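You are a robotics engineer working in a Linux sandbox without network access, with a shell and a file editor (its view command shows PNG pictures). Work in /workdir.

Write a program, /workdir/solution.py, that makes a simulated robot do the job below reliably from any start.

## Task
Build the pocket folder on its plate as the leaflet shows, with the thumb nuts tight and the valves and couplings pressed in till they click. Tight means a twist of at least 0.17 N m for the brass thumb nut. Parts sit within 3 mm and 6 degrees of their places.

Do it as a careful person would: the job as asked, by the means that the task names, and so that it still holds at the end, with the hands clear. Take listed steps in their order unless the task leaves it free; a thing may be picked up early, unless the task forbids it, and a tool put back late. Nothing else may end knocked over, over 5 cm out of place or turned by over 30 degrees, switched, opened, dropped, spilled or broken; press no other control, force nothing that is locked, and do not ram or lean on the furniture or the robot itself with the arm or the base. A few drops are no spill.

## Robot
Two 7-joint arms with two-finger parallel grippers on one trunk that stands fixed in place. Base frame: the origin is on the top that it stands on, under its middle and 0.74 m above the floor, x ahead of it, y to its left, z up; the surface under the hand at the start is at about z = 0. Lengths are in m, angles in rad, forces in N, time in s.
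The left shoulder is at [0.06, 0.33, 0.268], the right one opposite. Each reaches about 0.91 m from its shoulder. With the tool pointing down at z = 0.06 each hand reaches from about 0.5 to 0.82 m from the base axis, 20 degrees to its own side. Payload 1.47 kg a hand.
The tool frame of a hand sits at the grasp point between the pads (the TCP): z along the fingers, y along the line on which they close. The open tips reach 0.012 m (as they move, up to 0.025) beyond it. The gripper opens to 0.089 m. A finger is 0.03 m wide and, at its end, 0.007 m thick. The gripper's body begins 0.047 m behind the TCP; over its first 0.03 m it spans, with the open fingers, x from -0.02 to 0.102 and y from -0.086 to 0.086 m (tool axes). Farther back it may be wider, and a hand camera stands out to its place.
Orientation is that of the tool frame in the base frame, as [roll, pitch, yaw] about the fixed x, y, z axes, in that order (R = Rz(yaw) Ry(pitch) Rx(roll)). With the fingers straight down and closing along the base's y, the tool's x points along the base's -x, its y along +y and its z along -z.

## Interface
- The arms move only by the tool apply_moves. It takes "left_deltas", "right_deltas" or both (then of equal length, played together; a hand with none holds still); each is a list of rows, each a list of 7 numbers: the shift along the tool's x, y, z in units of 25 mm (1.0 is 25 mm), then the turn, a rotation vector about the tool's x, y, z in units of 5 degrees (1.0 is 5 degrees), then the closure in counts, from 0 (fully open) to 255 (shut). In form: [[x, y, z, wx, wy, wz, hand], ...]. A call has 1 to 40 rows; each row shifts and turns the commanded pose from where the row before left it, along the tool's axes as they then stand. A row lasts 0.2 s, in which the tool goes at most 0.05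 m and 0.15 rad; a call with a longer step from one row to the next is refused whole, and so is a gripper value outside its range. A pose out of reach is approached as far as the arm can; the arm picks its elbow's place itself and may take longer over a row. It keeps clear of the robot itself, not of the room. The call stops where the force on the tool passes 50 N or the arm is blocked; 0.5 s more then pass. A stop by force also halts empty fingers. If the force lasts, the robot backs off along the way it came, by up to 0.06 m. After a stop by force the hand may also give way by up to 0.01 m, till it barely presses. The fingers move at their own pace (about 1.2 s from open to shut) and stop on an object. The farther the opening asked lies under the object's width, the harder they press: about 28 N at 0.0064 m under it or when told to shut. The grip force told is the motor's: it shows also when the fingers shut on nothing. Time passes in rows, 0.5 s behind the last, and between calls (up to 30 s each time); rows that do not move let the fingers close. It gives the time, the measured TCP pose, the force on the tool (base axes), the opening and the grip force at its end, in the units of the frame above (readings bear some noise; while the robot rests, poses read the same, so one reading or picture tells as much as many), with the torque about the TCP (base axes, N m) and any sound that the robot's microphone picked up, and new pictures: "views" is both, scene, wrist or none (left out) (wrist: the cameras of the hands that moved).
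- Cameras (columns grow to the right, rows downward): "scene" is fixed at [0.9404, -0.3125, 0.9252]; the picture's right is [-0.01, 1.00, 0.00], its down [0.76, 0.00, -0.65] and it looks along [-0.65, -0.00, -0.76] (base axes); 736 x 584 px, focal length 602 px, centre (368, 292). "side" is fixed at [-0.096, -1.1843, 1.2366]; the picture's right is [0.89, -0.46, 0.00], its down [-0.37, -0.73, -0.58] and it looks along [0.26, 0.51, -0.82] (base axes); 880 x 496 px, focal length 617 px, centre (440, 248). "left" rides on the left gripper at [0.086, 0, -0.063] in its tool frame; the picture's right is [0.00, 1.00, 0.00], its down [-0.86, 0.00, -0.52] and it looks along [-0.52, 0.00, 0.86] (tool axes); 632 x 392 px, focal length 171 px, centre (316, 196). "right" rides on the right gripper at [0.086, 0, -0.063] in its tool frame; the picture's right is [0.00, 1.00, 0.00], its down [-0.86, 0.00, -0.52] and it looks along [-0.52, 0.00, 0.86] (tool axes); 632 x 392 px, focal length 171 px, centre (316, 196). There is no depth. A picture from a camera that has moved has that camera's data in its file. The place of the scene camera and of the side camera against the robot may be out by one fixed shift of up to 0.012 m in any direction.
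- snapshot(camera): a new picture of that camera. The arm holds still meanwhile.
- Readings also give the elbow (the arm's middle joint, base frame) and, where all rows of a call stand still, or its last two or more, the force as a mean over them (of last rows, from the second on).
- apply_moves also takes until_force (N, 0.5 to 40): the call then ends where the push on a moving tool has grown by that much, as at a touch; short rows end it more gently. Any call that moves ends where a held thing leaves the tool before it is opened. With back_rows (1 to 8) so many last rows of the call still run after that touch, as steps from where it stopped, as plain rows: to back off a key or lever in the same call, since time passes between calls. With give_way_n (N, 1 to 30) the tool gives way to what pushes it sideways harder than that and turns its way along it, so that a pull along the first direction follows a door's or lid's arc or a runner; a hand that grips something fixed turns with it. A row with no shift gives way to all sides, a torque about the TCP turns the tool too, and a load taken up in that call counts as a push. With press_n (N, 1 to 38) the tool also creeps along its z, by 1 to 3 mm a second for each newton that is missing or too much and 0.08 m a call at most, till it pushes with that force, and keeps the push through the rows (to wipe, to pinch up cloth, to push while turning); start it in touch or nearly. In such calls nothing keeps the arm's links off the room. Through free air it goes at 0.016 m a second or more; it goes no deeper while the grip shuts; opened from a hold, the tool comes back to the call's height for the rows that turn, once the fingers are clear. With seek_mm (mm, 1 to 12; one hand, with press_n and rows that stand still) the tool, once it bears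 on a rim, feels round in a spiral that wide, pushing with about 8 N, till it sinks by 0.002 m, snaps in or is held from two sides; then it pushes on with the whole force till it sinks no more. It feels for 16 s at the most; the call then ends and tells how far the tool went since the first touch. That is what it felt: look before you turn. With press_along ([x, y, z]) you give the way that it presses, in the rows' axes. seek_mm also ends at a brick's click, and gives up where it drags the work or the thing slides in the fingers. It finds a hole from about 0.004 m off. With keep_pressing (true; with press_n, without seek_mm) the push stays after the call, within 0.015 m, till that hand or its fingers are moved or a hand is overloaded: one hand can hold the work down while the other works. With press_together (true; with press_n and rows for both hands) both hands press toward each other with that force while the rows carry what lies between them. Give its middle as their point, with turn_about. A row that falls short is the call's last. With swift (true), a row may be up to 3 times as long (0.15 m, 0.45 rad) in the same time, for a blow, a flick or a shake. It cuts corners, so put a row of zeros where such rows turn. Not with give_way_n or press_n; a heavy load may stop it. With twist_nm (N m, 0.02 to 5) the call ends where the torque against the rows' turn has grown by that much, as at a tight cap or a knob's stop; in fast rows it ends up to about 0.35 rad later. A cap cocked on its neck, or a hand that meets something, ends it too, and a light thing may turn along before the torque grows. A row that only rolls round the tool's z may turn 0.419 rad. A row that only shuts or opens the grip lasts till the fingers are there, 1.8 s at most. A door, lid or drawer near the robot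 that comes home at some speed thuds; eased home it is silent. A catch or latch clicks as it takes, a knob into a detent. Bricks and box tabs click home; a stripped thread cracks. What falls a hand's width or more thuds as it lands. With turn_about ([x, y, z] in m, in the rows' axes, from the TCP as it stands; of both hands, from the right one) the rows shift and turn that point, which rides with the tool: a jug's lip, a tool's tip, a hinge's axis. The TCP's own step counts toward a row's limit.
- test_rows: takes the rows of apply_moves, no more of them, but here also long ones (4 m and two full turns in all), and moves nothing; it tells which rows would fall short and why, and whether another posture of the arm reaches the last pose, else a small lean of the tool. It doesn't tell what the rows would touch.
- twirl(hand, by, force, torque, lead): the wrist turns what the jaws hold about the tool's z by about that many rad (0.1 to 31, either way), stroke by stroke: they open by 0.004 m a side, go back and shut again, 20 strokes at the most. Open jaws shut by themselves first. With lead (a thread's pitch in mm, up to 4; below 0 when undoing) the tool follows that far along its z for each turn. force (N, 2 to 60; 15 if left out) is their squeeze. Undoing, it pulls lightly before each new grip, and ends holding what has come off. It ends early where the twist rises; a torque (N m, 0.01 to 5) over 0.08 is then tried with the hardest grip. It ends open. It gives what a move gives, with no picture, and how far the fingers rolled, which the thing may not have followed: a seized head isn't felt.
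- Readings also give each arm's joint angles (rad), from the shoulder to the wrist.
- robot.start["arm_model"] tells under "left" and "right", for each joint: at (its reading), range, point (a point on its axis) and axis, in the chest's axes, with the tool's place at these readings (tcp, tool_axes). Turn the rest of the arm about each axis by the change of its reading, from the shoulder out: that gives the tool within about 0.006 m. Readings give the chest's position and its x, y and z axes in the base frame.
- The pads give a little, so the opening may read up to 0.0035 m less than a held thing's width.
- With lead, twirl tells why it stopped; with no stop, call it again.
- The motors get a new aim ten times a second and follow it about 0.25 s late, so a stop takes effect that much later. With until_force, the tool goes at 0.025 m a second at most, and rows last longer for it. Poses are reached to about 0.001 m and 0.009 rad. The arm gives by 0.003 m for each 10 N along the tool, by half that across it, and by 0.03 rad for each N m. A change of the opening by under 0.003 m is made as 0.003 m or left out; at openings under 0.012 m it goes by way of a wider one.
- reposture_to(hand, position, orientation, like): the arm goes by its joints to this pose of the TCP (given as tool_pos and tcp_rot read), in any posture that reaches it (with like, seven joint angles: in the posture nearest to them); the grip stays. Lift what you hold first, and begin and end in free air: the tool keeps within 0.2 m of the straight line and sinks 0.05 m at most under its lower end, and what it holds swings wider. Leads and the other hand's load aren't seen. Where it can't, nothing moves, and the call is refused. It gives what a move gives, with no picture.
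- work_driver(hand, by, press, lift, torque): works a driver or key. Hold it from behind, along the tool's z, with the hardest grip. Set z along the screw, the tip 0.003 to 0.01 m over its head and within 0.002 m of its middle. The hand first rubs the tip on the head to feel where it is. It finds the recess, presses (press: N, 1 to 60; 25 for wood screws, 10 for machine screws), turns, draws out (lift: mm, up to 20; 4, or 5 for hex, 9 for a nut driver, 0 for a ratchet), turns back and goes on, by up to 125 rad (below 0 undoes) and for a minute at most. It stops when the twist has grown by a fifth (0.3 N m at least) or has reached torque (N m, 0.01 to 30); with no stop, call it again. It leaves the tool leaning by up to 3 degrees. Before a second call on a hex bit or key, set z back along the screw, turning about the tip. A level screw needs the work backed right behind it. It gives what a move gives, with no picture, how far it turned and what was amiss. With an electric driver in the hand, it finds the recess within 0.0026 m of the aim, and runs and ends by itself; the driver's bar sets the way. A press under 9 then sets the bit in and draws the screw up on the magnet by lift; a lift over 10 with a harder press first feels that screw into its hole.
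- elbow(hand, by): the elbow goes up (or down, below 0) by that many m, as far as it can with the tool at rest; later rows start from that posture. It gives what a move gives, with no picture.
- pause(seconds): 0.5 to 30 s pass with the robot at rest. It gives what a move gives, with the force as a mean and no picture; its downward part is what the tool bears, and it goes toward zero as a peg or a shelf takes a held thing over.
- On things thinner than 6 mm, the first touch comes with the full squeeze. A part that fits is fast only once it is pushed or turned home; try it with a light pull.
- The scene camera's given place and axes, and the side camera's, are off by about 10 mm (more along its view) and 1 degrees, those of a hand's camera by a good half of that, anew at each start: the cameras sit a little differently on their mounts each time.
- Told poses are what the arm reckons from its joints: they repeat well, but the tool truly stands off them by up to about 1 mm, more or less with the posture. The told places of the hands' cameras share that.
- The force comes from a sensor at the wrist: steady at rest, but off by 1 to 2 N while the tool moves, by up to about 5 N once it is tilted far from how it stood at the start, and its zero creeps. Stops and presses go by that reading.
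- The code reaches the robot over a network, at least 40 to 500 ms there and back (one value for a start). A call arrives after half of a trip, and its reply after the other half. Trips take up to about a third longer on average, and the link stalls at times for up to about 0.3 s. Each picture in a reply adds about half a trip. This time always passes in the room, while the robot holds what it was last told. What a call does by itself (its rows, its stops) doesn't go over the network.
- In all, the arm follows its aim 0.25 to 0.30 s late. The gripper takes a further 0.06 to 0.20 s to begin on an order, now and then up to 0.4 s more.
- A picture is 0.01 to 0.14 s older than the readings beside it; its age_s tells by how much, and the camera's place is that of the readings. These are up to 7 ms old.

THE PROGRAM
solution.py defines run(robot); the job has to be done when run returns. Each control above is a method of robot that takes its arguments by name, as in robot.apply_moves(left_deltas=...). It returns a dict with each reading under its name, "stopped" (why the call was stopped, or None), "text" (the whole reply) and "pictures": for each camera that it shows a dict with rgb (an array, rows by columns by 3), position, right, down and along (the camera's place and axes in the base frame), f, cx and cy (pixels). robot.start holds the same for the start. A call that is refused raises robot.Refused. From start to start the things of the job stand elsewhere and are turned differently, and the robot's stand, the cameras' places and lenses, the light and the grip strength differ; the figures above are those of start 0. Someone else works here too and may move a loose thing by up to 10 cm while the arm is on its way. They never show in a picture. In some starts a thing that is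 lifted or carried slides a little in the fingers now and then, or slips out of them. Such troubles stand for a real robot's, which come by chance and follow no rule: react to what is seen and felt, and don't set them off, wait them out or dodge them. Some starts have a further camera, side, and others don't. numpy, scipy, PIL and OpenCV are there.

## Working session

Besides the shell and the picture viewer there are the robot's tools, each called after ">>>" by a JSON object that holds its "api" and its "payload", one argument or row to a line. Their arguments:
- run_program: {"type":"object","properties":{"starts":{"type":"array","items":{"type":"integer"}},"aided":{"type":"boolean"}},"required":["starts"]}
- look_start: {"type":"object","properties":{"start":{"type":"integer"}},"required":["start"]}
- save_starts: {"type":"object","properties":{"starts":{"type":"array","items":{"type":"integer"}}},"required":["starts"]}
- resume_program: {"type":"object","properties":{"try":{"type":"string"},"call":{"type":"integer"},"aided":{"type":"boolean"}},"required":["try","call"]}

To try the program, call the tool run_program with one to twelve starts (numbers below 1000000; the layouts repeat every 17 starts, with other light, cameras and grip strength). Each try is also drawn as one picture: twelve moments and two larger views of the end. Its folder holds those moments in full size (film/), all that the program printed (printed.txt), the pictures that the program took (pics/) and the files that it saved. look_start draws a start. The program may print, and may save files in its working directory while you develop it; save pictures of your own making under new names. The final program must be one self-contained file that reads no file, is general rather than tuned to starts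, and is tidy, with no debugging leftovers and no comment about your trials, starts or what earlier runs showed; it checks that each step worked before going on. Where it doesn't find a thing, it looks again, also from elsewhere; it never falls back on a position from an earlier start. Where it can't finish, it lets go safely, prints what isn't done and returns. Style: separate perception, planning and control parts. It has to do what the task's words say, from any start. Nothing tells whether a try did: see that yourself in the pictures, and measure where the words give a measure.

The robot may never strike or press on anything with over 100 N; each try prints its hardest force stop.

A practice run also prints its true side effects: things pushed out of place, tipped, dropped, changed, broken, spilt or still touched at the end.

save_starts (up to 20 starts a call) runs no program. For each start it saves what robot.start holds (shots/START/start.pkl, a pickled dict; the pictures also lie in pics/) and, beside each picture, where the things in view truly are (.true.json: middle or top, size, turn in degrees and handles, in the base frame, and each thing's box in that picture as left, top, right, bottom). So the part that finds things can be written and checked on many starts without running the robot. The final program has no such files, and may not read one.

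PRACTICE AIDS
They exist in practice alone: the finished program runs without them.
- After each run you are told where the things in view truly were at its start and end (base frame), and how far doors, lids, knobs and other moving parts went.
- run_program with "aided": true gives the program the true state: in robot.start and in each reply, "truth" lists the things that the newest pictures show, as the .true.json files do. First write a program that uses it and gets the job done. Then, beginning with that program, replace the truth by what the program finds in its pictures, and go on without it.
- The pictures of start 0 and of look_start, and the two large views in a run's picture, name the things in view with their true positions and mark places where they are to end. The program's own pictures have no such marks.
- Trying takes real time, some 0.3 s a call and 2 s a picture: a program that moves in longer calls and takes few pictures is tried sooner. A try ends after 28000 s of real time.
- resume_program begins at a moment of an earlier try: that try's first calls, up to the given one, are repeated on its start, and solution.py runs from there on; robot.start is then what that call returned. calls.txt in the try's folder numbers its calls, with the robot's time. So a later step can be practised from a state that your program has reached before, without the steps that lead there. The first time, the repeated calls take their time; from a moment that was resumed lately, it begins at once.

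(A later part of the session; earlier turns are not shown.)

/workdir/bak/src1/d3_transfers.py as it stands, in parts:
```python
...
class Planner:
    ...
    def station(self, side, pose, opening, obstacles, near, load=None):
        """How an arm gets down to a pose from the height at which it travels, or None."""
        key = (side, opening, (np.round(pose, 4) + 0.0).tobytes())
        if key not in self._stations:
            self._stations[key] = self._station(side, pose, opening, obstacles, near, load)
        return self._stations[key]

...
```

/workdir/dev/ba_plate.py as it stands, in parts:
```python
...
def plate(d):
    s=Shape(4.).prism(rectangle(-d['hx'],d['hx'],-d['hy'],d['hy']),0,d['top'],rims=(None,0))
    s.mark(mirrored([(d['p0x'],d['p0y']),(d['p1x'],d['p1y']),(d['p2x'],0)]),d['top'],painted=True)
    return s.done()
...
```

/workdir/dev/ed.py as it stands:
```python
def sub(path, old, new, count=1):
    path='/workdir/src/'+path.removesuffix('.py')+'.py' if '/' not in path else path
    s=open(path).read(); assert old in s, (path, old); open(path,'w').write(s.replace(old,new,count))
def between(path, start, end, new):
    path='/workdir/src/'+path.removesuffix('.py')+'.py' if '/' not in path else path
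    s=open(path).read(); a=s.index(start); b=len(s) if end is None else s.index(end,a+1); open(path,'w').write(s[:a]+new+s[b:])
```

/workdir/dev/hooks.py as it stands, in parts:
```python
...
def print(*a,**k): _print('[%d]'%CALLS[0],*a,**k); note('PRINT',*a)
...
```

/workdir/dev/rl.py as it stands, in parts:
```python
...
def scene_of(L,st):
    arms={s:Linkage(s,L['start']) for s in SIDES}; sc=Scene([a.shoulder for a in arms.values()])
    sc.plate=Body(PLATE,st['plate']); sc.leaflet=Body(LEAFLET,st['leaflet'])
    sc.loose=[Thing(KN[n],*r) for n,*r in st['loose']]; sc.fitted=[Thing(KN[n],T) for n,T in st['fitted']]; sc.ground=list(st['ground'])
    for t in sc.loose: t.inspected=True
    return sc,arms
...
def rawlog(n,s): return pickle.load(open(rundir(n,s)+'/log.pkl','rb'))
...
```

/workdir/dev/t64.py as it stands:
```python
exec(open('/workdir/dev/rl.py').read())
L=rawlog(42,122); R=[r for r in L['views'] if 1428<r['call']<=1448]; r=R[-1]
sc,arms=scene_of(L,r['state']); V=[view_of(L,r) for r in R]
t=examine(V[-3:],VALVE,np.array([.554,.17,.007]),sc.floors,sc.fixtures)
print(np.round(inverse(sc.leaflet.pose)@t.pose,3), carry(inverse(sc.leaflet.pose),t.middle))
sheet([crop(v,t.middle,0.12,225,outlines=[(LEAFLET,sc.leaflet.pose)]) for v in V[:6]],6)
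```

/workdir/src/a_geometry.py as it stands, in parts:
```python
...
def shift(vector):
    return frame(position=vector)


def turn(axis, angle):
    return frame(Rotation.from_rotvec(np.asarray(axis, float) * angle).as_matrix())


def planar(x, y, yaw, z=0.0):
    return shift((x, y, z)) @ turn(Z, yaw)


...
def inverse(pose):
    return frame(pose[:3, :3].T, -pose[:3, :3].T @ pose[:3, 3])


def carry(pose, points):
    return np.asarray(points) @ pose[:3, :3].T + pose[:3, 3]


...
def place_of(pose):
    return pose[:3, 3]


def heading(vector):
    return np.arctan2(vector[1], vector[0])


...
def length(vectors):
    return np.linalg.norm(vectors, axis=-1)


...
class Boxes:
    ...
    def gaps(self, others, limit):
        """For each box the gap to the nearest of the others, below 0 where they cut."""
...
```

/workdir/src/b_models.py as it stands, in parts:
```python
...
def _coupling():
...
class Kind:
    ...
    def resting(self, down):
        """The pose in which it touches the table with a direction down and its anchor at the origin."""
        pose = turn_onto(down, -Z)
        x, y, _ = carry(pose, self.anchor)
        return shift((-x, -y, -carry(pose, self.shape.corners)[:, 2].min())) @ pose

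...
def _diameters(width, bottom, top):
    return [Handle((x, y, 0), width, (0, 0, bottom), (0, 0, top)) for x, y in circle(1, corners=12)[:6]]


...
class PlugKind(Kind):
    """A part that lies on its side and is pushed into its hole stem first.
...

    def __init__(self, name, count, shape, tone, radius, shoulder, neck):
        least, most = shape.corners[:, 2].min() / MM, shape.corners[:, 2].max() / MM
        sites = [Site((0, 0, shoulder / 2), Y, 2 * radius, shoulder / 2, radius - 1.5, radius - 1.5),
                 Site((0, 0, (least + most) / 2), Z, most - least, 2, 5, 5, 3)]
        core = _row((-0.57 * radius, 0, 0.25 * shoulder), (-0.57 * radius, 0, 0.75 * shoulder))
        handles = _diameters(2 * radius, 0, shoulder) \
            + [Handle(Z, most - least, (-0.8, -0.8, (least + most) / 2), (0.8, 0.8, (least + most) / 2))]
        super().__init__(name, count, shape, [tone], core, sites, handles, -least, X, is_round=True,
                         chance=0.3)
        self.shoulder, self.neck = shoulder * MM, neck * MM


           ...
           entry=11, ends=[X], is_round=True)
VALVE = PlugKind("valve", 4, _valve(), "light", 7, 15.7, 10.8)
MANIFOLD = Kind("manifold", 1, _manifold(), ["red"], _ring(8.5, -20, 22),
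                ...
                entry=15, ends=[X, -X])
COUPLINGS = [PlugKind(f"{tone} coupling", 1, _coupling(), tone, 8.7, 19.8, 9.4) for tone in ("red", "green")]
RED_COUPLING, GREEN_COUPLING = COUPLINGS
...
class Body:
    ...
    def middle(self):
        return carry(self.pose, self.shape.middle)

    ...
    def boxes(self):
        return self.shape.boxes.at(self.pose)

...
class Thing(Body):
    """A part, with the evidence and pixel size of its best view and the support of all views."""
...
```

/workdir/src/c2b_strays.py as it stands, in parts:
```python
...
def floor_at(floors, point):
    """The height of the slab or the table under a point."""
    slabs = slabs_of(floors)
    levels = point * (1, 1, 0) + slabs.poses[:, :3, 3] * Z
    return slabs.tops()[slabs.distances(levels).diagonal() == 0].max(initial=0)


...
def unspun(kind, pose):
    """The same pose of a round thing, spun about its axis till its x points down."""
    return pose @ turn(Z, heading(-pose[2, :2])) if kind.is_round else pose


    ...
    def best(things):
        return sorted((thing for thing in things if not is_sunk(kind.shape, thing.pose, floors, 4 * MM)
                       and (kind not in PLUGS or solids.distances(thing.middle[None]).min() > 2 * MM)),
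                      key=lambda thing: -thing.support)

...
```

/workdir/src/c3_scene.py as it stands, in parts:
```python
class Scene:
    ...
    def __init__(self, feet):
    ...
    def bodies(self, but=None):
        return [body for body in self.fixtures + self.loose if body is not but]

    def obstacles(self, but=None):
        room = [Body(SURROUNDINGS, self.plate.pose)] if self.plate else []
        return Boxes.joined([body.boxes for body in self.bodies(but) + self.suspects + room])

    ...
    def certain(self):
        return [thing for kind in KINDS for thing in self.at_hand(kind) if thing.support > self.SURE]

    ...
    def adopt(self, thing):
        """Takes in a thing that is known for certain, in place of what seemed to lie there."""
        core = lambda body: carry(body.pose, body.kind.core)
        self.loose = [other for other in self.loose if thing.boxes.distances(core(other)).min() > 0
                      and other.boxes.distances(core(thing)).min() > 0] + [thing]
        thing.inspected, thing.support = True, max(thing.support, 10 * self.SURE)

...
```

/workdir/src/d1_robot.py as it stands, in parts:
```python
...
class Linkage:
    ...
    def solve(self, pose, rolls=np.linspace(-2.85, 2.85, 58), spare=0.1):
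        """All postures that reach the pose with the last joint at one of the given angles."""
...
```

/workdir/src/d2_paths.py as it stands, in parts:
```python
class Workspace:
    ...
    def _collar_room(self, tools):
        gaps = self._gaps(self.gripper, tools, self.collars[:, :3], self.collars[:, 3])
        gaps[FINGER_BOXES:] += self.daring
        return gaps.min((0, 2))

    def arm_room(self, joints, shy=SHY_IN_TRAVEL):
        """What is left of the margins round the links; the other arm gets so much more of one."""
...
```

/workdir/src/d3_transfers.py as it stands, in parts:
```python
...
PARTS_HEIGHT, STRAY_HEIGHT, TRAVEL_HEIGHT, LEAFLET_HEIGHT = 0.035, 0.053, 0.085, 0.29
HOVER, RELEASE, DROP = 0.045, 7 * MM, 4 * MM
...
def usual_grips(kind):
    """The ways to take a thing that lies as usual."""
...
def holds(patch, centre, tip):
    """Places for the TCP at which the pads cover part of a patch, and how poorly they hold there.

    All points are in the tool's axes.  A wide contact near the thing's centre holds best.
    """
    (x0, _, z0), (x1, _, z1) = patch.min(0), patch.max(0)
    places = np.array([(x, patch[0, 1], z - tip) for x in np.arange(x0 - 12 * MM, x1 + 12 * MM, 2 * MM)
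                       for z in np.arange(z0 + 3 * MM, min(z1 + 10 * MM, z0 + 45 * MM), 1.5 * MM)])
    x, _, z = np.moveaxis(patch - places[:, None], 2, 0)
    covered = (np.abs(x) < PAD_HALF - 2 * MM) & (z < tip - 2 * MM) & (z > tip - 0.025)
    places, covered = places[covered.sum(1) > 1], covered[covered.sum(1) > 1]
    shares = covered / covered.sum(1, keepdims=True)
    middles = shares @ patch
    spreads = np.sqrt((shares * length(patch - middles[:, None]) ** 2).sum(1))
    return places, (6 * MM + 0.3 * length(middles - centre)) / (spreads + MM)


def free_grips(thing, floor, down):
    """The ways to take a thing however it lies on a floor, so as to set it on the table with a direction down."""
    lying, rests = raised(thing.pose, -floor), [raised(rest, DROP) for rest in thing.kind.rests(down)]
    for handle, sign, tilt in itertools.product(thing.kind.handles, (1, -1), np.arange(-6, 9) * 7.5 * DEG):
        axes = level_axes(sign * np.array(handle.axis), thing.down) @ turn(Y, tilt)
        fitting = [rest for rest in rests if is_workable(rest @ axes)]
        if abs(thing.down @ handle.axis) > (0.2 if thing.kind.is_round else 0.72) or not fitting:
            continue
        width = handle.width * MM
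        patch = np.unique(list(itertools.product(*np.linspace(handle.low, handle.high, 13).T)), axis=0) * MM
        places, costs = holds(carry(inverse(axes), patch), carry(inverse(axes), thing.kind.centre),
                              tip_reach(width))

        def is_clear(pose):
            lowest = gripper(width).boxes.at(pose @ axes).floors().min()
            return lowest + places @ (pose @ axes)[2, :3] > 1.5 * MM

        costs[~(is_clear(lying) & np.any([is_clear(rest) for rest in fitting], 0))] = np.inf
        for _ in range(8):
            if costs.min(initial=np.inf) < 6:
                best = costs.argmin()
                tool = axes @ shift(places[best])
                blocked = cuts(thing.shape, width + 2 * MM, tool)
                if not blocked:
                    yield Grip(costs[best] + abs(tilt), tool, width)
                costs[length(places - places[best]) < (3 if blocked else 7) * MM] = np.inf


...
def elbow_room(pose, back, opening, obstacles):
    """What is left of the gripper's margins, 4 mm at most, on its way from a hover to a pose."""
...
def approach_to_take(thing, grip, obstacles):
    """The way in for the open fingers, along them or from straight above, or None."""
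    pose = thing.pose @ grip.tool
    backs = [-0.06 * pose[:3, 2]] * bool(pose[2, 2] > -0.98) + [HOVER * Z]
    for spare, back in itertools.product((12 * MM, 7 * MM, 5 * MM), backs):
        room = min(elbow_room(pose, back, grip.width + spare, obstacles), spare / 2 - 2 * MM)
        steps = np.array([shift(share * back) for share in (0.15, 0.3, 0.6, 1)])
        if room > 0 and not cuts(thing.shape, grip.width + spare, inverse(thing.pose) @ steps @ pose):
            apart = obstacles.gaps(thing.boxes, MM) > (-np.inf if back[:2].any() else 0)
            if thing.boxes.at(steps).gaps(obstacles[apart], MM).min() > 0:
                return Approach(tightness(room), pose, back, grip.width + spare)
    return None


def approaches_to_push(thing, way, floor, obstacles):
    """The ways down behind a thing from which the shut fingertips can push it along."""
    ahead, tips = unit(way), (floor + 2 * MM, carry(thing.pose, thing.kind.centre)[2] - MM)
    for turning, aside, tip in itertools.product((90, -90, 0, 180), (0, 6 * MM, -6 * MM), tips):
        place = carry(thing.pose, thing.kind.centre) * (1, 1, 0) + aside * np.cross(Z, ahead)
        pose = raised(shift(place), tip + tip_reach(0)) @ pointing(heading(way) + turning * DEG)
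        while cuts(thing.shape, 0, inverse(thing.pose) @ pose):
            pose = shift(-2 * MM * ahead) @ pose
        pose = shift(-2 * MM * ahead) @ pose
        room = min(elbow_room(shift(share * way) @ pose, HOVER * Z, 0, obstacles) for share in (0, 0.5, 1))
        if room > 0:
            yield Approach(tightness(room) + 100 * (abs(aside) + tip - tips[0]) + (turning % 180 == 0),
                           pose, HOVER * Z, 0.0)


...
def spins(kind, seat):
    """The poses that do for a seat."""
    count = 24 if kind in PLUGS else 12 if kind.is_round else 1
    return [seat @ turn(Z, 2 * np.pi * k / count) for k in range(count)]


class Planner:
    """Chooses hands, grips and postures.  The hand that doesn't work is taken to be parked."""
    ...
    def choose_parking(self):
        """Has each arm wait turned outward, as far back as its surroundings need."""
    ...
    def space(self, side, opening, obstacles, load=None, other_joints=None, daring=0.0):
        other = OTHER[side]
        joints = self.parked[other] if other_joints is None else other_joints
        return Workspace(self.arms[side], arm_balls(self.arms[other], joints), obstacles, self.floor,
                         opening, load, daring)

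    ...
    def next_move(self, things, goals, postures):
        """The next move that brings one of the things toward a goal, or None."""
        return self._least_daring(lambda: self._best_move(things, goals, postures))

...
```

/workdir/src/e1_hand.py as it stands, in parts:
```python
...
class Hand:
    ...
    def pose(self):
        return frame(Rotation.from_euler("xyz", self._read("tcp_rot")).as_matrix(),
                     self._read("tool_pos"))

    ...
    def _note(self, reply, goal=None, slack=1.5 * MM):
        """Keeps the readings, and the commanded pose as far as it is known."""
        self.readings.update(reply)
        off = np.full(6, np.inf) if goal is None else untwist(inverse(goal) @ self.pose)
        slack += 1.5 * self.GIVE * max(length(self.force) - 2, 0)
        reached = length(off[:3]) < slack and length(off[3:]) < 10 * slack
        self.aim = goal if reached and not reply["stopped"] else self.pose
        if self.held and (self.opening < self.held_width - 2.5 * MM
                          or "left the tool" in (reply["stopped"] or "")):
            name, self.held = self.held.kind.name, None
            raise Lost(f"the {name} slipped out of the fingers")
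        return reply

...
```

View /tmp/m.png

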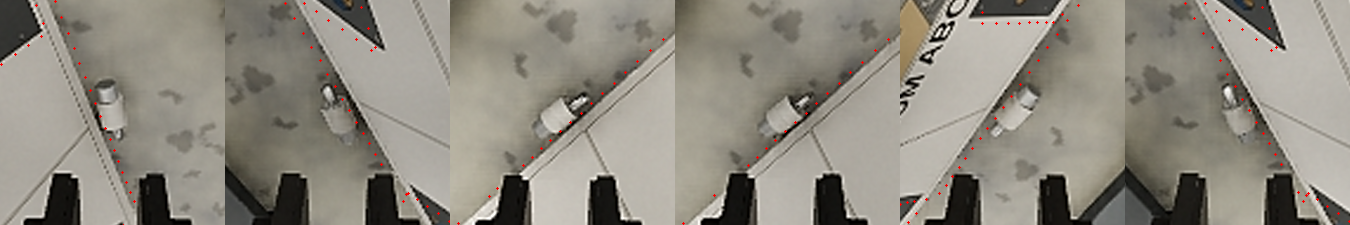

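```bash
cd /workdir; export OMP_NUM_THREADS=1; sed -n 215,330p src/d3_transfers.py; sed -n 1,60p src/d2_paths.py; cat >> dev/t64.py <<'E'
sc.adopt(t); pl=Planner(sc,arms,r['joints']); pl.choose_parking(); pl.floor=PARTS_HEIGHT
ob=sc.obstacles(but=t)
for name,G in (('usual',usual_grips(VALVE)),('free',list(free_grips(t,0,X)))):
    for g in G:
        a=approach_to_take(t,g,ob)
        if a or g.width>0.02:
            p=t.pose@g.tool
            print(name,'w%.0f c%.1f'%(g.width/MM,g.cost),np.round(p[:3,2],2),np.round(p[:3,0],1),'room %.1f'%(elbow_room(p,HOVER*Z,g.width+7*MM,ob)/MM),bool(a))
E
python dev/t64.py | tail -n +5 | head -40
```

```text
    def choose_parking(self):
        """Has each arm wait turned outward, as far back as its surroundings need."""
        for side, arm in self.arms.items():
            space = self.space(side, FULL_OPENING, self.scene.obstacles())
            for yaw in SIDES[side] * np.array([90, 115, 140]) * DEG:
                pose = planar(*arm.shoulder[:2], yaw) @ shift((0.37, 0, 0.38)) @ pointing(0)
                if space.tool_room(pose)[0] >= space.LIMIT:
                    break
            postures = arm.solve(pose)
            self.parked[side] = postures[strain(postures).argmin()]

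    def space(self, side, opening, obstacles, load=None, other_joints=None, daring=0.0):
        other = OTHER[side]
        joints = self.parked[other] if other_joints is None else other_joints
        return Workspace(self.arms[side], arm_balls(self.arms[other], joints), obstacles, self.floor,
                         opening, load, daring)

    def _least_daring(self, attempt):
        """The first thing that an attempt finds as it may come closer and closer to the robot itself."""
        for self._daring in (0.0, 7 * MM, 16 * MM):
            self._stations.clear()
            found = attempt()
            if found:
                break
        return found

    def nearer_side(self, point):
        return min(SIDES, key=lambda side: length(point[:2] - self.arms[side].shoulder[:2]))

    def lookouts(self, side, opening, mount, spot, distance, near, yaws, tilts, overhead):
        """Postures in which the hand's camera faces a spot or is right over it, the best first."""
        space = self.space(side, opening, self.scene.obstacles())
        found = []
        for (rank, tilt), yaw in itertools.product(enumerate(tilts), yaws):
            camera = pointing(yaw, tilt) @ mount
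            eye = spot + distance * (Z if overhead else -camera[:3, 2])
            pose = shift(eye - place_of(camera)) @ pointing(yaw, tilt)
            if len(found) < 12 and space.tool_room(pose)[0] > 0.02:
                found += [(cost + 0.6 * min(rank, 1) + self._doubt(side, joints), joints)
                          for cost, joints in itertools.islice(space.postures(pose, near), 1)]
        return [joints for _, joints in by_cost(found)]

    def _station(self, side, approach, load, obstacles, near):
        """How an arm gets down along an approach from the height at which it travels, or None."""
        key = side, approach.opening, (np.round([*approach.pose.flat, *approach.back], 4) + 0).tobytes()
        if key not in self._stations:
            space = self.space(side, approach.opening, obstacles, load, daring=self._daring)
            self._stations[key] = self._way_down(side, space, approach, near)
        return self._stations[key]

    def _way_down(self, side, space, approach, near):
        hover = shift(approach.back) @ approach.pose
        top = space.load.at(approach.pose).tops().max() if space.load else 0
        rise = max(max(TRAVEL_HEIGHT, top) - space.tool.at(hover).floors().min(), 0) * Z
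        ways = [[shift(share * (rise + retreat * self.away_from_other(side, hover))) @ hover
                 for share in (0, 0.33, 0.67, 1)] for retreat in (0, 0.03, 0.06)]
        ways = [way for way in ways
                if space.tool.at(way).gaps(space.obstacles, space.LIMIT).min() > 2 * MM]
        lows = space.postures(approach.pose, near, space.SHY_AT_WORK)
        way_in = [shift(share * approach.back) @ approach.pose for share in (0.25, 0.5, 0.75)]
        found = []
        for cost, low in itertools.islice(lows, 4 if ways else 0):
            for way in ways:
                postures = space.arm.follow(low, way_in + way)
                if postures is None or space.arm_room(postures, space.SHY_AT_WORK).min() < 0:
                    continue
                room = space.arm_room(postures[-1])[0]
                doubt = self._doubt(side, low) + self._doubt(side, postures[-1])
                if room > 0 and doubt < np.inf:
                    total = cost + approach.cost + cramp(room) + cramp(space.tool_room(way[-1])[0])
                    found.append(Station(total + doubt, approach, side, postures[-1], low))
                    if not doubt:
                        return by_cost(found)[0]
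                    break
        return by_cost(found)[0] if found else None

    def note_failure(self, side, joints, for_good=False):
        self.failures += [(side, joints)] * (2 if for_good else 1)

    def _doubt(self, side, joints):
        """What it costs that a hand has failed near this pose; too many failures rule it out."""
        pose = self.arms[side].tool(joints)[0]
        near = [(where, tried) for where, tried in self.failures
                if distance_between(self.arms[where].tool(tried)[0], pose) < 0.025]
        own = [tried for where, tried in near if where == side]
        same = sum(joint_distance(tried, joints) < 0.3 for tried in own)
        return 3 * len(near) + same if same < 2 and len(own) < 4 else np.inf

    def away_from_other(self, side, pose):
        return unit((place_of(pose) - self.arms[OTHER[side]].shoulder) * (1, 1, 0))

    def _stations_for(self, side, approaches, load, obstacles, near):
        return by_cost(filter(None, (self._station(side, approach, load, obstacles, near)
                                     for approach in approaches)))

    def placings(self, side, held, width, goals, near):
        """The stations at which a held thing, given in the tool's frame, comes to one of the goals."""
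        obstacles = self.scene.obstacles()
        ends = approaches_to_leave(held.kind, Grip(0, inverse(held.pose), width), goals, obstacles)
        return self._least_daring(lambda: self._stations_for(side, ends, held.boxes, obstacles, near))

    def transfer(self, options, goals, postures, enough=8, original=None):
        """The best way to bring a thing to one of the goals, or None.

        The options are things with their grips; an imagined thing takes the place of its original.
        """
        self._stations.clear()
        around = {thing: self.scene.obstacles(but=original or thing) for thing in options}
        found = []
        for _, grip, thing in by_cost((grip.cost, grip, thing)
                                      for thing, grips in options.items() for grip in grips):
            if len(found) >= enough or any(plan.cost < grip.cost + 1 for plan in found):
                break
            obstacles, load = around[thing], thing.shape.boxes.at(inverse(grip.tool))
            start = approach_to_take(thing, grip, obstacles)
            ends = start and approaches_to_leave(thing.kind, grip, goals, obstacles)


class Workspace:
    """Tells how much room an arm has among the things, the robot itself and the room.

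    Daring is taken off the margins toward the other arm and the collars, which the robot guards itself.
    """

    LIMIT = 0.03
    SELF_MARGIN = 0.012
    LINK_MARGIN = 0.02
    SHY_IN_TRAVEL, SHY_AT_WORK = 0.02, 0.016
    BEHIND = -0.55

    def __init__(self, arm, other_balls, obstacles, floor, opening, load=None, daring=0.0):
        self.arm, self.obstacles, self.floor = arm, obstacles, floor
        self.other_balls, self.load, self.daring = other_balls, load, daring
        self.gripper = gripper(opening).boxes
        self.tool = Boxes.joined([self.gripper] + ([load] if load else []))
        x, y, _ = arm.shoulder
        self.collars = np.vstack([COLLAR_BALLS + (x, side * y, 0, 0) for side in (1, -1)])

    def tool_room(self, poses):
        """The gap between the gripper with its load and the things or the floor set for it."""
        boxes = self.tool.at(poses)
        gaps = np.minimum(boxes.gaps(self.obstacles, self.LIMIT), boxes.floors() - self.floor)
        return gaps.reshape(-1, len(self.tool.poses)).min(1)

    @staticmethod
    def _gaps(boxes, tools, centres, radii):
        """The gaps between boxes on the tool and balls, by box, pose of the tool and ball."""
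        local = (centres - tools[:, None, :3, 3]) @ tools[:, :3, :3]
        return boxes.distances(local.reshape(-1, 3)).reshape(-1, *local.shape[:2]) - radii

    def _collar_room(self, tools):
        gaps = self._gaps(self.gripper, tools, self.collars[:, :3], self.collars[:, 3])
        gaps[FINGER_BOXES:] += self.daring
        return gaps.min((0, 2))

    def arm_room(self, joints, shy=SHY_IN_TRAVEL):
        """What is left of the margins round the links; the other arm gets so much more of one."""
        balls = np.vstack([MAST_BALLS, self.other_balls + (0, 0, 0, shy - 1.5 * self.daring)])
        frames = self.arm.frames(joints)
        centres, radii = self.arm.balls(frames), self.arm.radii
        a, b = BALL_PAIRS
        own = (length(centres[:, a] - centres[:, b]) - radii[a] - radii[b]).min(1)
        outer, outer_radii = centres[:, BALL_LINK > 1], radii[BALL_LINK > 1]
        others = (length(outer[:, :, None] - balls[:, :3]) - balls[:, 3]).min(2)
        near = np.concatenate([centres[:, BALL_LINK < 5],
                               np.zeros((len(frames), 1, 1)) + balls[:, :3]], 1)
        tool = self._gaps(self.tool, frames[:, -1], near, np.r_[radii[BALL_LINK < 5], balls[:, 3]])
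        things = np.minimum(outer[..., 0] - self.BEHIND, outer[..., 2])
        tall = self.obstacles[self.obstacles.halves.max(1) > 0.02]
        things = np.minimum(things, tall.distances(outer.reshape(-1, 3))
                            .min(0, initial=1).reshape(things.shape))
        robot = np.min([own, (others - outer_radii).min(1), tool.min((0, 2)),
                        self._collar_room(frames[:, -1])], 0)
        return np.minimum(robot - self.SELF_MARGIN,
                          (things - outer_radii).min(1) - self.LINK_MARGIN)

usual w35 c3.0 [ 0.  0. -1.] [ 1.  -0.1 -0. ] room -33.6 False
usual w35 c3.5 [ 0.26 -0.04 -0.97] [ 1.  -0.1  0.3] room -19.9 False
usual w35 c3.5 [-0.26  0.04 -0.97] [ 1.  -0.1 -0.3] room -51.8 False
usual w35 c4.0 [ 0.5  -0.07 -0.87] [ 0.9 -0.1  0.5] room -11.9 False
usual w35 c4.0 [-0.5   0.07 -0.87] [ 0.9 -0.1 -0.5] room -80.2 False
usual w35 c4.6 [ 0.7  -0.1  -0.71] [ 0.7 -0.1  0.7] room -7.0 False
usual w35 c4.3 [-0.61  0.08 -0.79] [ 0.8 -0.1 -0.6] room -99.0 False
usual w35 c5.0 [ 0.84 -0.12 -0.53] [ 0.5 -0.1  0.8] room -8.8 False
usual w35 c3.0 [ 0.  0. -1.] [-1.   0.1  0. ] room -9.5 False
usual w35 c3.5 [-0.26  0.04 -0.97] [-1.   0.1  0.3] room -25.4 False
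usual w35 c3.5 [ 0.26 -0.04 -0.97] [-1.   0.1 -0.3] room -12.8 False
usual w35 c4.0 [-0.5   0.07 -0.87] [-0.9  0.1  0.5] room -35.0 False
usual w35 c4.0 [ 0.5  -0.07 -0.87] [-0.9  0.1 -0.5] room -11.9 False
usual w35 c4.6 [-0.7   0.1  -0.71] [-0.7  0.1  0.7] room -63.2 False
usual w35 c4.3 [ 0.61 -0.08 -0.79] [-0.8  0.1 -0.6] room -9.5 False
usual w35 c5.0 [-0.84  0.12 -0.53] [-0.5  0.1  0.8] room -95.7 False
free w35 c4.7 [-0.6   0.08 -0.79] [ 0.8 -0.1 -0.6] room -97.9 False
free w35 c4.6 [-0.5   0.07 -0.87] [ 0.9 -0.1 -0.5] room -79.1 False
free w35 c4.5 [-0.38  0.05 -0.92] [ 0.9 -0.1 -0.4] room -59.1 False
free w35 c4.4 [-0.26  0.04 -0.97] [ 1.  -0.1 -0.3] room -46.2 False
free w35 c4.7 [-0.26  0.04 -0.97] [ 1.  -0.1 -0.3] room -54.2 False
free w35 c4.2 [-0.13  0.02 -0.99] [ 1.  -0.1 -0.1] room -36.8 False
free w35 c4.2 [-0.13  0.02 -0.99] [ 1.  -0.1 -0.1] room -44.1 False
free w35 c4.6 [-0.13  0.02 -0.99] [ 1.  -0.1 -0.1] room -51.5 False
free w35 c4.1 [ 0.  0. -1.] [ 1.  -0.1  0. ] room -22.9 False
free w35 c4.1 [ 0.  0. -1.] [ 1.  -0.1  0. ] room -30.8 False
free w35 c4.1 [ 0.  0. -1.] [ 1.  -0.1  0. ] room -38.8 False
free w35 c4.2 [ 0.13 -0.02 -0.99] [ 1.  -0.1  0.1] room -21.2 False
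free w35 c4.2 [ 0.13 -0.02 -0.99] [ 1.  -0.1  0.1] room -27.9 False
free w35 c4.6 [ 0.13 -0.02 -0.99] [ 1.  -0.1  0.1] room -24.7 False
free w35 c4.4 [ 0.26 -0.04 -0.97] [ 1.  -0.1  0.3] room -23.1 False
free w35 c4.5 [ 0.38 -0.05 -0.92] [ 0.9 -0.1  0.4] room -12.8 False
free w35 c4.6 [ 0.5  -0.07 -0.87] [ 0.9 -0.1  0.5] room -12.8 False
free w35 c4.7 [ 0.6  -0.08 -0.79] [ 0.8 -0.1  0.6] room -9.9 False
free w35 c4.9 [ 0.7  -0.1  -0.71] [ 0.7 -0.1  0.7] room -6.7 False
free w35 c5.0 [ 0.79 -0.11 -0.61] [ 0.6 -0.1  0.8] room -3.5 False
free w35 c5.1 [ 0.86 -0.12 -0.5 ] [ 0.5 -0.1  0.9] room -12.8 False
free w35 c4.7 [ 0.6  -0.08 -0.79] [-0.8  0.1 -0.6] room -9.9 False
free w35 c4.6 [ 0.5  -0.07 -0.87] [-0.9  0.1 -0.5] room -12.9 False
free w35 c4.5 [ 0.38 -0.05 -0.92] [-0.9  0.1 -0.4] room -12.8 False
```

```bash
cd /workdir; export OMP_NUM_THREADS=1; python - <<'E'
exec(open('/workdir/dev/ed.py').read())
sub('d3_transfers','''    places = np.array([(x, patch[0, 1], z - tip) for x in np.arange(x0 - 12 * MM, x1 + 12 * MM, 2 * MM)
                       for z in np.arange(z0 + 3 * MM, min(z1 + 10 * MM, z0 + 45 * MM), 1.5 * MM)])
''','''    across = np.linspace(x0 - 11.3 * MM, x1 + 11.3 * MM, 13 + 2 * int((x1 - x0) / (4 * MM)))
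    places = np.array([(x, patch[0, 1], z - tip) for x in across[np.argsort(np.abs(across - across.mean()))]
                       for z in np.arange(z0 + 3 * MM, min(z1 + 10 * MM, z0 + 45 * MM), 1.5 * MM)])
''')
sub('d3_transfers',"< (3 if blocked else 7) * MM]","< (3 if blocked else 5.5 if thing.kind in PLUGS else 7) * MM]")
E
cat > dev/p6.py <<'E'
# plugs that have rolled against something
exec(open('/workdir/dev/rl.py').read())
rnd=np.random.default_rng(int(sys.argv[1])); n=0; bad=0
logs=[]
for s in (111,113,114,117,118,104):
    L=rawlog(41,s); r=[r for r in L['views'] if len(r['state']['fitted'])==18][0]; logs.append((dict(start=L['start']),r['state'],r['joints']))
while n<int(sys.argv[2]):
    L,st,joints=logs[rnd.integers(len(logs))]; sc,arms=scene_of(L,st); kind=(VALVE,GREEN_COUPLING)[rnd.integers(2)]
    sc.loose=[t for t in sc.certain() if t.kind is not kind]
    if kind is VALVE: sc.fitted=sc.fitted[:16]; seat=[c for c in sc.fitted if c.kind is CYLINDER][3].pose@VALVE_SEAT
    else: seat=sc.fitted[-1].pose@GREEN_SEAT
    ob=sc.obstacles(); p=carry(sc.plate.pose,(rnd.uniform(-0.3,0.22),rnd.uniform(-0.3,0.3),0)); fl=floor_at(sc.floors,p)
    yaw=heading(sc.plate.pose[:3,0])+(rnd.uniform(0,2*np.pi) if rnd.random()<0.5 else rnd.integers(4)*np.pi/2+rnd.normal(0,0.05))
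    T=planar(*p[:2],yaw,fl+0.2*MM)@kind.resting(X); way=np.cross(T[:3,2],Z)
    gap=lambda T: kind.shape.boxes.at(T).gaps(ob,2*MM).min()
    if fl>0.02 or gap(T)<0: continue
    for i in range(150):
        T2=shift(way*MM)@T
        if gap(T2)<0: break
        T=T2
    else: continue
    if abs(floor_at(sc.floors,carry(T,kind.centre))-fl)>MM: continue
    t=Thing(kind,unspun(kind,T)); sc.adopt(t); pl=Planner(sc,arms,dict(joints)); pl.choose_parking(); pl.floor=PARTS_HEIGHT; t0=time.time()
    m=pl.next_move([t],spins(kind,seat),dict(pl.parked)); n+=1; bad+=not m
    near=min([b for b in sc.bodies(but=t)],key=lambda b: kind.shape.boxes.at(shift(way*2*MM+MM*Z)@T).gaps(b.boxes,5*MM).min())
    name=getattr(getattr(near,'kind',None),'name',None) or {id(PLATE):'plate',id(LEAFLET):'leaflet',id(FOOT):'foot',id(MAST_FOOT):'mast'}[id(near.shape)]
    q=inverse(sc.plate.pose)@T
    print(type(m).__name__[:4],kind.name[:5],name,np.round(carry(q,kind.shape.middle)/MM),'%.0f deg'%(heading(q[:3,2])/DEG),'%.0fs'%(time.time()-t0),flush=True)
print(n,bad)
E
sed -i '/^ob=sc.obstacles/,$d' dev/t64.py; cat >> dev/t64.py <<'E'
m=pl.next_move([t],spins(VALVE,[c for c in sc.fitted if c.kind is CYLINDER][3].pose@VALVE_SEAT),r['joints']); print(m and (m.cost,np.round(m.station.approach.pose,3)))
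E
python dev/t64.py | tail -4; (timeout 540 python dev/p6.py 1 60 > /tmp/p6a.txt &); timeout 540 python dev/p6.py 2 60 > /tmp/p6b.txt; cat /tmp/p6?.txt | awk '{print $1,$3}' | sort | uniq -c; grep -h None /tmp/p6?.txt
```

```text
(np.float64(5.888385472512082), array([[-0.991,  0.137,  0.   ,  0.542],
       [ 0.137,  0.991,  0.   ,  0.172],
       [ 0.   ,  0.   , -1.   ,  0.028],
       [ 0.   ,  0.   ,  0.   ,  1.   ]]))
      2 60 
     11 None cylinder
      6 None foot
      2 None leaflet
      6 None mast
      7 None plate
      1 Shov leaflet
      3 Shov plate
      1 Shov short
     10 Tran cylinder
      1 Tran foot
      1 Tran green
      7 Tran leaflet
      7 Tran long
      1 Tran manifold
      1 Tran mast
     40 Tran plate
      7 Tran rack
      2 Tran red
      2 Tran short
      4 Tran template
None valve foot [-259.  200.    7.] -0 deg 22s
None valve plate [ -39. -198.    7.] 152 deg 17s
None valve cylinder [-99.  36.  21.] 178 deg 16s
None valve cylinder [  -1. -143.   21.] 46 deg 18s
None valve plate [ 57. 196.   7.] -20 deg 17s
None valve mast [-267. -157.    7.] -130 deg 9s
None green cylinder [-113.   42.   23.] 141 deg 25s
None green cylinder [   6. -120.   23.] 94 deg 24s
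None green cylinder [-102.   32.   23.] -177 deg 22s
None green leaflet [197. 182.   9.] 82 deg 16s
None valve mast [-285.  -99.    7.] -87 deg 17s
None green foot [-218.  245.    9.] 1 deg 38s
None valve cylinder [-75.  75.  21.] -26 deg 17s
None valve cylinder [  5. 150.  21.] 81 deg 18s
None green cylinder [-110.   35.   23.] 179 deg 24s
None green mast [-299. -203.    9.] -123 deg 27s
None valve plate [-161.  -25.    7.] 69 deg 17s
None valve mast [-261. -201.    7.] -136 deg 14s
None valve foot [-239.   60.    7.] -123 deg 23s
None valve cylinder [   6. -153.   21.] 80 deg 19s
None valve mast [-272. -114.    7.] 0 deg 16s
None valve plate [ 158. -102.    7.] -97 deg 4s
None valve plate [-159.   90.    7.] 109 deg 18s
None valve cylinder [-65. -77.  21.] -177 deg 18s
None valve plate [-165.  156.    7.] 51 deg 15s
None valve mast [-285. -146.    7.] -95 deg 15s
None green foot [-221. -370.    9.] -44 deg 51s
None valve foot [-196.  256.    7.] -89 deg 26s
None green plate [-161. -105.    9.] 109 deg 27s
None valve cylinder [-59. -74.  21.] 179 deg 17s
None green leaflet [204.  42.   9.] 133 deg 14s
None valve foot [-247.   58.    7.] 178 deg 24s
```

```bash
cd /workdir; export OMP_NUM_THREADS=1; python - <<'E'
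exec(open('/workdir/dev/ed.py').read())
sub('b_models','''    def __init__(self, name, count, shape, tone, radius, shoulder, neck):''','''    def __init__(self, name, count, shape, tone, radius, shoulder, neck, stem):''')
sub('b_models','''        handles = _diameters(2 * radius, 0, shoulder) \\
''','''        handles = _diameters(2 * radius, 0, shoulder) + _diameters(neck, shoulder + 1, shoulder + 8.2) \\
            + _diameters(stem, least + 1.5, -1) \\
''')
sub('b_models','7, 15.7, 10.8)','7, 15.7, 10.8, 4.8)')
sub('b_models','''COUPLINGS = [PlugKind(f"{tone} coupling", 1, _coupling(), tone, 8.7, 19.8, 9.4) for tone in ("red", "green")]''','''COUPLINGS = [PlugKind(f"{tone} coupling", 1, _coupling(), tone, 8.7, 19.8, 9.4, 7.7)
             for tone in ("red", "green")]''')
sub('d3_transfers','''    for turning, aside, tip in itertools.product((90, -90, 0, 180), (0, 6 * MM, -6 * MM), tips):
''','''    stances = [(turning, aside * MM) for turning in (90, -90, 0, 180)
               for aside in (0, 6, -6, 12, -12, 16, -16)[:7 if turning % 180 else 3]]
    for (turning, aside), tip in itertools.product(stances, tips):
''')
E
(timeout 570 python dev/p6.py 1 60 > /tmp/p6a.txt &); timeout 570 python dev/p6.py 2 60 > /tmp/p6b.txt; cat /tmp/p6?.txt | awk '{print $1,$3}' | sort | uniq -c | paste -sd' '; grep -h None /tmp/p6?.txt
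```

```text
      1 60        2 None cylinder       6 None foot       1 None leaflet       5 None mast       2 None plate       5 Shov cylinder       2 Shov leaflet       4 Shov plate      13 Tran cylinder       1 Tran foot       1 Tran green       7 Tran leaflet       7 Tran long       1 Tran manifold       2 Tran mast      44 Tran plate       7 Tran rack       2 Tran red       3 Tran short       4 Tran template
None valve foot [-259.  200.    7.] -0 deg 32s
None valve mast [-267. -157.    7.] -130 deg 14s
None green cylinder [   6. -120.   23.] 94 deg 33s
None green leaflet [197. 182.   9.] 82 deg 34s
None valve mast [-285.  -99.    7.] -87 deg 22s
None green foot [-218.  245.    9.] 1 deg 48s
None valve cylinder [-75.  75.  21.] -26 deg 23s
None green mast [-299. -203.    9.] -123 deg 43s
None valve mast [-261. -201.    7.] -136 deg 23s
None valve foot [-239.   60.    7.] -123 deg 34s
None valve plate [ 158. -102.    7.] -97 deg 5s
None valve plate [-165.  156.    7.] 51 deg 21s
None valve mast [-285. -146.    7.] -95 deg 22s
None green foot [-221. -370.    9.] -44 deg 63s
None valve foot [-196.  256.    7.] -89 deg 31s
None valve foot [-247.   58.    7.] 178 deg 31s
```

```bash
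cd /workdir; export OMP_NUM_THREADS=1; python - <<'E'
s=open('dev/p6.py').read()
s=s.replace("    m=pl.next_move([t],spins(kind,seat),dict(pl.parked)); n+=1; bad+=not m\n","""    n+=1
    if not LINES[n-1].startswith('None'): continue
    m=None; ob=sc.obstacles(but=t); G=list(free_grips(t,fl,X)); A=[(g,a) for g in G for a in [approach_to_take(t,g,ob)] if a]; best={}
    for side in SIDES:
        sp=pl.space(side,0.03,ob,daring=16*MM); rooms=[]
        for g,a in A:
            q=arms[side].solve(a.pose)
            if len(q): rooms.append((round(sp.arm_room(q,sp.SHY_AT_WORK).max()/MM),round((sp._collar_room(a.pose[None])[0]-sp.SELF_MARGIN)/MM),round(np.degrees(np.arccos(-a.pose[2,2])))))
        best[side]=max(rooms,default=None)
    print(len(G),len(A),best,'r=%.0f'%(min(length(t.middle[:2]-place_of(f.pose)[:2]) for f in sc.feet)/MM),end=' ')
""").replace("logs=[]","logs=[]; LINES=open(sys.argv[3]).readlines()")
open('dev/p7.py','w').write(s)
E
(python dev/p7.py 1 $(grep -c deg /tmp/p6a.txt) /tmp/p6a.txt > /tmp/p7a.txt &) ; python dev/p7.py 2 $(grep -c deg /tmp/p6b.txt) /tmp/p6b.txt; sleep 20; cat /tmp/p7a.txt; grep -n "COLLAR_BALLS\|MAST_BALLS" -A3 src/d1_robot.py | head -30
```

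```text
216 0 {'left': None, 'right': None} r=61 None green mast [-299. -203.    9.] -123 deg 1s
177 0 {'left': None, 'right': None} r=63 None valve mast [-261. -201.    7.] -136 deg 1s
177 15 {'left': (-5, -2, 53), 'right': (-5, -2, 53)} r=75 None valve foot [-239.   60.    7.] -123 deg 1s
177 0 {'left': None, 'right': None} r=486 None valve plate [ 158. -102.    7.] -97 deg 1s
177 13 {'left': (-20, -16, 23), 'right': (-17, -17, 60)} r=103 None valve plate [-165.  156.    7.] 51 deg 1s
177 1 {'left': (-25, 43, 53), 'right': None} r=60 None valve mast [-285. -146.    7.] -95 deg 1s
216 42 {'left': (-6, -6, 60), 'right': (-6, -6, 60)} r=74 None green foot [-221. -370.    9.] -44 deg 1s
177 19 {'left': (-10, -10, 60), 'right': (-30, -19, 8)} r=75 None valve foot [-196.  256.    7.] -89 deg 1s
177 18 {'left': (-8, -3, 53), 'right': (-3, -3, 53)} r=73 None valve foot [-247.   58.    7.] 178 deg 1s
60 0
177 13 {'left': (-3, -2, 60), 'right': (-67, -49, 15)} r=71 None valve foot [-259.  200.    7.] -0 deg 1s
177 0 {'left': None, 'right': None} r=59 None valve mast [-267. -157.    7.] -130 deg 1s
216 0 {'left': None, 'right': None} r=332 None green cylinder [   6. -120.   23.] 94 deg 1s
216 0 {'left': None, 'right': None} r=465 None green leaflet [197. 182.   9.] 82 deg 1s
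177 0 {'left': None, 'right': None} r=64 None valve mast [-285.  -99.    7.] -87 deg 1s
216 14 {'left': (-18, -11, 8), 'right': None} r=79 None green foot [-218.  245.    9.] 1 deg 1s
177 0 {'left': None, 'right': None} r=195 None valve cylinder [-75.  75.  21.] -26 deg 1s
60 0
28:MAST_BALLS = MM * np.array(
29-    [(0, 0, z, 25) for z in range(20, 130, 20)]
30-    + [(-8 - 152 * s, 0, 120 + 630 * s, 24) for s in np.linspace(0, 1, 24)] + [(-120, 0, 820, 80)])
31-# The robot keeps its grippers out of a collar round each foot that is wider than the foot.
32:COLLAR_BALLS = MM * np.array(
33-    [(x, y, z, 8) for x, y in circle(51, (15, 0), 14) for z in (47, 77)] + [(0, 0, z, 53) for z in (108, 138)])
34-
35-
```

```bash
cd /workdir; export OMP_NUM_THREADS=1; cat > dev/t65.py <<'E'
exec(open('/workdir/dev/rl.py').read())
L=rawlog(41,117); r=[r for r in L['views'] if len(r['state']['fitted'])==16][0]; sc,arms=scene_of(L,r['state']); sc.loose=[]
for k,x,y,a,fl in ((VALVE,158,-102,-97,0),(GREEN_COUPLING,6,-120,94,14),(VALVE,-75,75,-26,14)):
    T=planar(0,0,0,fl*MM)@k.resting(X); T=turn(Z,a*DEG-heading(T[:3,2]))@T; T=sc.plate.pose@shift((np.array([x,y,0])*MM-carry(T,k.shape.middle))*(1,1,0))@T
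    t=Thing(k,unspun(k,T)); ob=sc.obstacles()
    R=sorted([(round(elbow_room(t.pose@g.tool,HOVER*Z,g.width+5*MM,ob)/MM,1),round(g.width/MM),np.round(place_of(inverse(g.tool))/MM,1).tolist(),round(float((t.pose@g.tool)[2,2]),2)) for g in free_grips(t,fl*MM,X)],reverse=True)
    print(R[:4])
E
python dev/t65.py
```

```text
[(np.float64(1.3), 35, [12.1, 6.5, 20.6], -1.0), (np.float64(0.0), 35, [10.2, 6.5, 22.2], -0.99), (np.float64(-2.6), 5, [16.9, 0.0, 21.6], -1.0), (np.float64(-2.6), 5, [-16.9, 0.0, 21.6], -1.0)]
[(np.float64(-0.6), 45, [12.2, 10.1, 19.8], -0.99), (np.float64(-0.6), 45, [-12.2, -10.1, 19.8], -0.99), (np.float64(-2.8), 45, [12.1, 10.1, 19.7], -1.0), (np.float64(-2.8), 45, [-12.1, -10.1, 19.7], -1.0)]
[(np.float64(-2.5), 35, [10.2, 6.5, 22.2], -0.99), (np.float64(-2.5), 35, [-10.2, -6.5, 22.2], -0.99), (np.float64(-4.9), 35, [12.1, 6.5, 20.6], -1.0), (np.float64(-4.9), 35, [-12.1, -6.5, 20.6], -1.0)]
```

```bash
cd /workdir; export OMP_NUM_THREADS=1; python - <<'E'
exec(open('/workdir/dev/ed.py').read())
sub('d3_transfers',"(-np.inf if back[:2].any() else 0)","(-np.inf if back[:2].any() else 0.5 * MM)")
sub('d2_paths',"        gaps[FINGER_BOXES:] += self.daring\n","        gaps[:FINGER_BOXES] += max(self.daring - 8 * MM, 0)\n        gaps[FINGER_BOXES:] += self.daring\n")
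sub('e1_hand','''        if self.held and (self.opening < self.held_width - 2.5 * MM
                          or "left the tool" in (reply["stopped"] or "")):
''','''        self.held_width = min(self.held_width, self.opening + MM)
        if self.held and (self.opening < max(self.asked, 0) + 2 * MM
                          or "left the tool" in (reply["stopped"] or "")):
''')
E
grep -h "slipped" -B1 -A1 runs/04[012]_*/log.txt runs/037*/log.txt | grep -v "^--" | sed -E 's/ +/ /g' | awk '/PRINT/{printf " | %s %s | ",$2,$3; n=1; next} {for(i=1;i<=NF;i++) if($i=="w") printf "%s %s w=%s%s",$1,substr($5,1,12),$(i+1),(/left the tool/?" LEFT":""); if(n){print ""; n=0}}' | head -60; grep -n "exams.pkl" dev/*.py | head -3
```

```text
809 travel<arriv w=0.0063 LEFT | valve: the | 810 travel<look< w=0.0063
301 travel<arriv w=0.0233 LEFT | cylinder: the | 302 travel<look< w=0.0233
434 travel<arriv w=0.0168 LEFT | thumb nut: | 435 travel<look< w=0.0168
174 travel<arriv w=0.0147 LEFT | short bar: | 175 travel<look< w=0.0147
1042 lift<_take<f w=0.0 LEFT | valve: the | 1043 travel<look< w=0.0069
1085 travel<arriv w=0.0072 LEFT | valve: the | 1086 lift<clear_h w=0.0072
176 lift<_take<f w=0.0156 LEFT | long bar: | 177 travel<look< w=0.0156
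301 reach<_take< w=0.0147 LEFT | short bar: | 302 lift<clear_h w=0.0147
549 travel<arriv w=0.0168 LEFT | thumb nut: | 550 travel<park< w=0.0168
302 reach<_take< w=0.0227 LEFT | cylinder: the | 303 lift<clear_h w=0.0232
118 travel<arriv w=0.0152 LEFT | template: the | 119 travel<look< w=0.0152
207 reach<_line_ w=0.0148 LEFT | long bar: | 208 lift<clear_h w=0.0148
501 reach<_take< w=0.0168 LEFT | thumb nut: | 502 lift<clear_h w=0.0168
531 reach<_take< w=0.0148 LEFT | thumb nut: | 532 lift<clear_h w=0.0168
251 travel<arriv w=0.0489 LEFT | cylinder: the | 252 travel<look< w=0.0489
1011 reach<_line_ w=0.0073 LEFT | valve: the | 1012 lift<clear_h w=0.0073
1139 travel<arriv w=0.0229 LEFT | manifold: the | 1140 travel<park< w=0.0229
1266 travel<arriv w=0.0099 LEFT | green coupling: | 1267 travel<look< w=0.0109
544 travel<arriv w=0.0488 LEFT | cylinder: the | 545 lift<clear_h w=0.0488
1534 reach<_take< w=0.0072 LEFT | valve: the | 1535 lift<clear_h w=0.0072
107 travel<arriv w=0.0155 LEFT | template: the | 108 travel<look< w=0.0155
546 travel<arriv w=0.0216 LEFT | cylinder: the | 547 travel<look< w=0.0216
1132 reach<_line_ w=0.0069 LEFT | valve: the | 1133 lift<clear_h w=0.0069
186 reach<arrive w=0.0147 LEFT | long bar: | 187 lift<clear_h w=0.0147
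271 reach<_take< w=0.0147 LEFT | short bar: | 272 lift<clear_h w=0.0147
397 reach<_take< w=0.0216 LEFT | cylinder: the | 398 lift<clear_h w=0.0231
505 reach<_take< w=0.0164 LEFT | thumb nut: | 506 lift<clear_h w=0.0164
794 reach<_take< w=0.0168 LEFT | thumb nut: | 795 lift<clear_h w=0.0168
843 travel<arriv w=0.0168 LEFT | thumb nut: | 844 travel<look< w=0.0168
995 reach<_take< w=0.016 LEFT | thumb nut: | 996 lift<clear_h w=0.016
1796 travel<arriv w=0.0071 LEFT | valve: the | 1797 travel<look< w=0.0071
2256 travel<arriv w=0.0067 LEFT | valve: the | 2257 lift<clear_h w=0.0067
2483 travel<arriv w=0.0061 LEFT | valve: the | 2484 travel<look< w=0.0061
91 travel<arriv w=0.0148 LEFT | template: the | 92 travel<look< w=0.0148
560 reach<_take< w=0.0163 LEFT | thumb nut: | 561 lift<clear_h w=0.0163
1015 reach<_line_ w=0.0217 | thumb nut: | 1016 lift<clear_h w=0.0217
105 travel<arriv w=0.0145 LEFT | long bar: | 106 travel<look< w=0.0145
292 reach<_take< w=0.0168 LEFT | thumb nut: | 293 lift<clear_h w=0.0168
509 reach<_take< w=0.016 LEFT | thumb nut: | 510 lift<clear_h w=0.016
535 reach<_take< w=0.016 LEFT | thumb nut: | 536 lift<clear_h w=0.016
585 reach<_take< w=0.016 LEFT | thumb nut: | 586 lift<clear_h w=0.016
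1450 travel<arriv w=0.0107 LEFT | red coupling: | 1451 travel<look< w=0.0107
190 travel<arriv w=0.0151 LEFT | long bar: | 191 travel<park< w=0.0151
254 reach<_take< w=0.0157 LEFT | short bar: | 255 lift<clear_h w=0.0157
686 travel<arriv w=0.0167 LEFT | thumb nut: | 687 travel<park< w=0.0167
1055 reach<_take< w=0.0209 LEFT | manifold: the | 1056 lift<clear_h w=0.0223
124 reach<arrive w=0.0156 LEFT | template: the | 125 lift<clear_h w=0.0156
170 travel<arriv w=0.0152 LEFT | long bar: | 171 travel<look< w=0.0152
240 travel<arriv w=0.0147 LEFT | short bar: | 241 travel<look< w=0.0147
1070 reach<_line_ w=0.0108 LEFT | green coupling: | 1071 lift<clear_h w=0.0108
dev/t58.py:26:pickle.dump(out,open('/workdir/data/exams.pkl','wb')); print(len(out),[(n,sum(o['kind']==n for o in out)) for n in KN])
dev/t59.py:2:E=pickle.load(open('/workdir/data/exams.pkl','rb'))
```

```bash
cd /workdir; export OMP_NUM_THREADS=1; python - <<'E'
exec(open('/workdir/dev/ed.py').read())
sub('d3_transfers',"yield Grip(costs[best] + abs(tilt), tool, width)","yield Grip(costs[best] + abs(tilt) + 3 * (width > 0.05), tool, width)")
E
cat dev/t58.py | head -12; cp data/exams.pkl data/exams_old.pkl
```

```text
# collects the examinations of all runs
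exec(open('/workdir/dev/rl.py').read())
import re
out=[]
for d in sorted(glob.glob('/workdir/runs/0*')):
    if not os.path.exists(d+'/log.pkl') or not os.path.exists(d+'/log.txt') or int(d.split('/')[-1][:3])<24: continue
    lines=open(d+'/log.txt').read().split('\n'); ex=[]; call=0; kind=None; first=None
    for l in lines:
        w=l.split()
        if w and w[0].isdigit():
            call=int(w[0])
            if 'snap' in l and '_examine' in l and first is None: first=call
```

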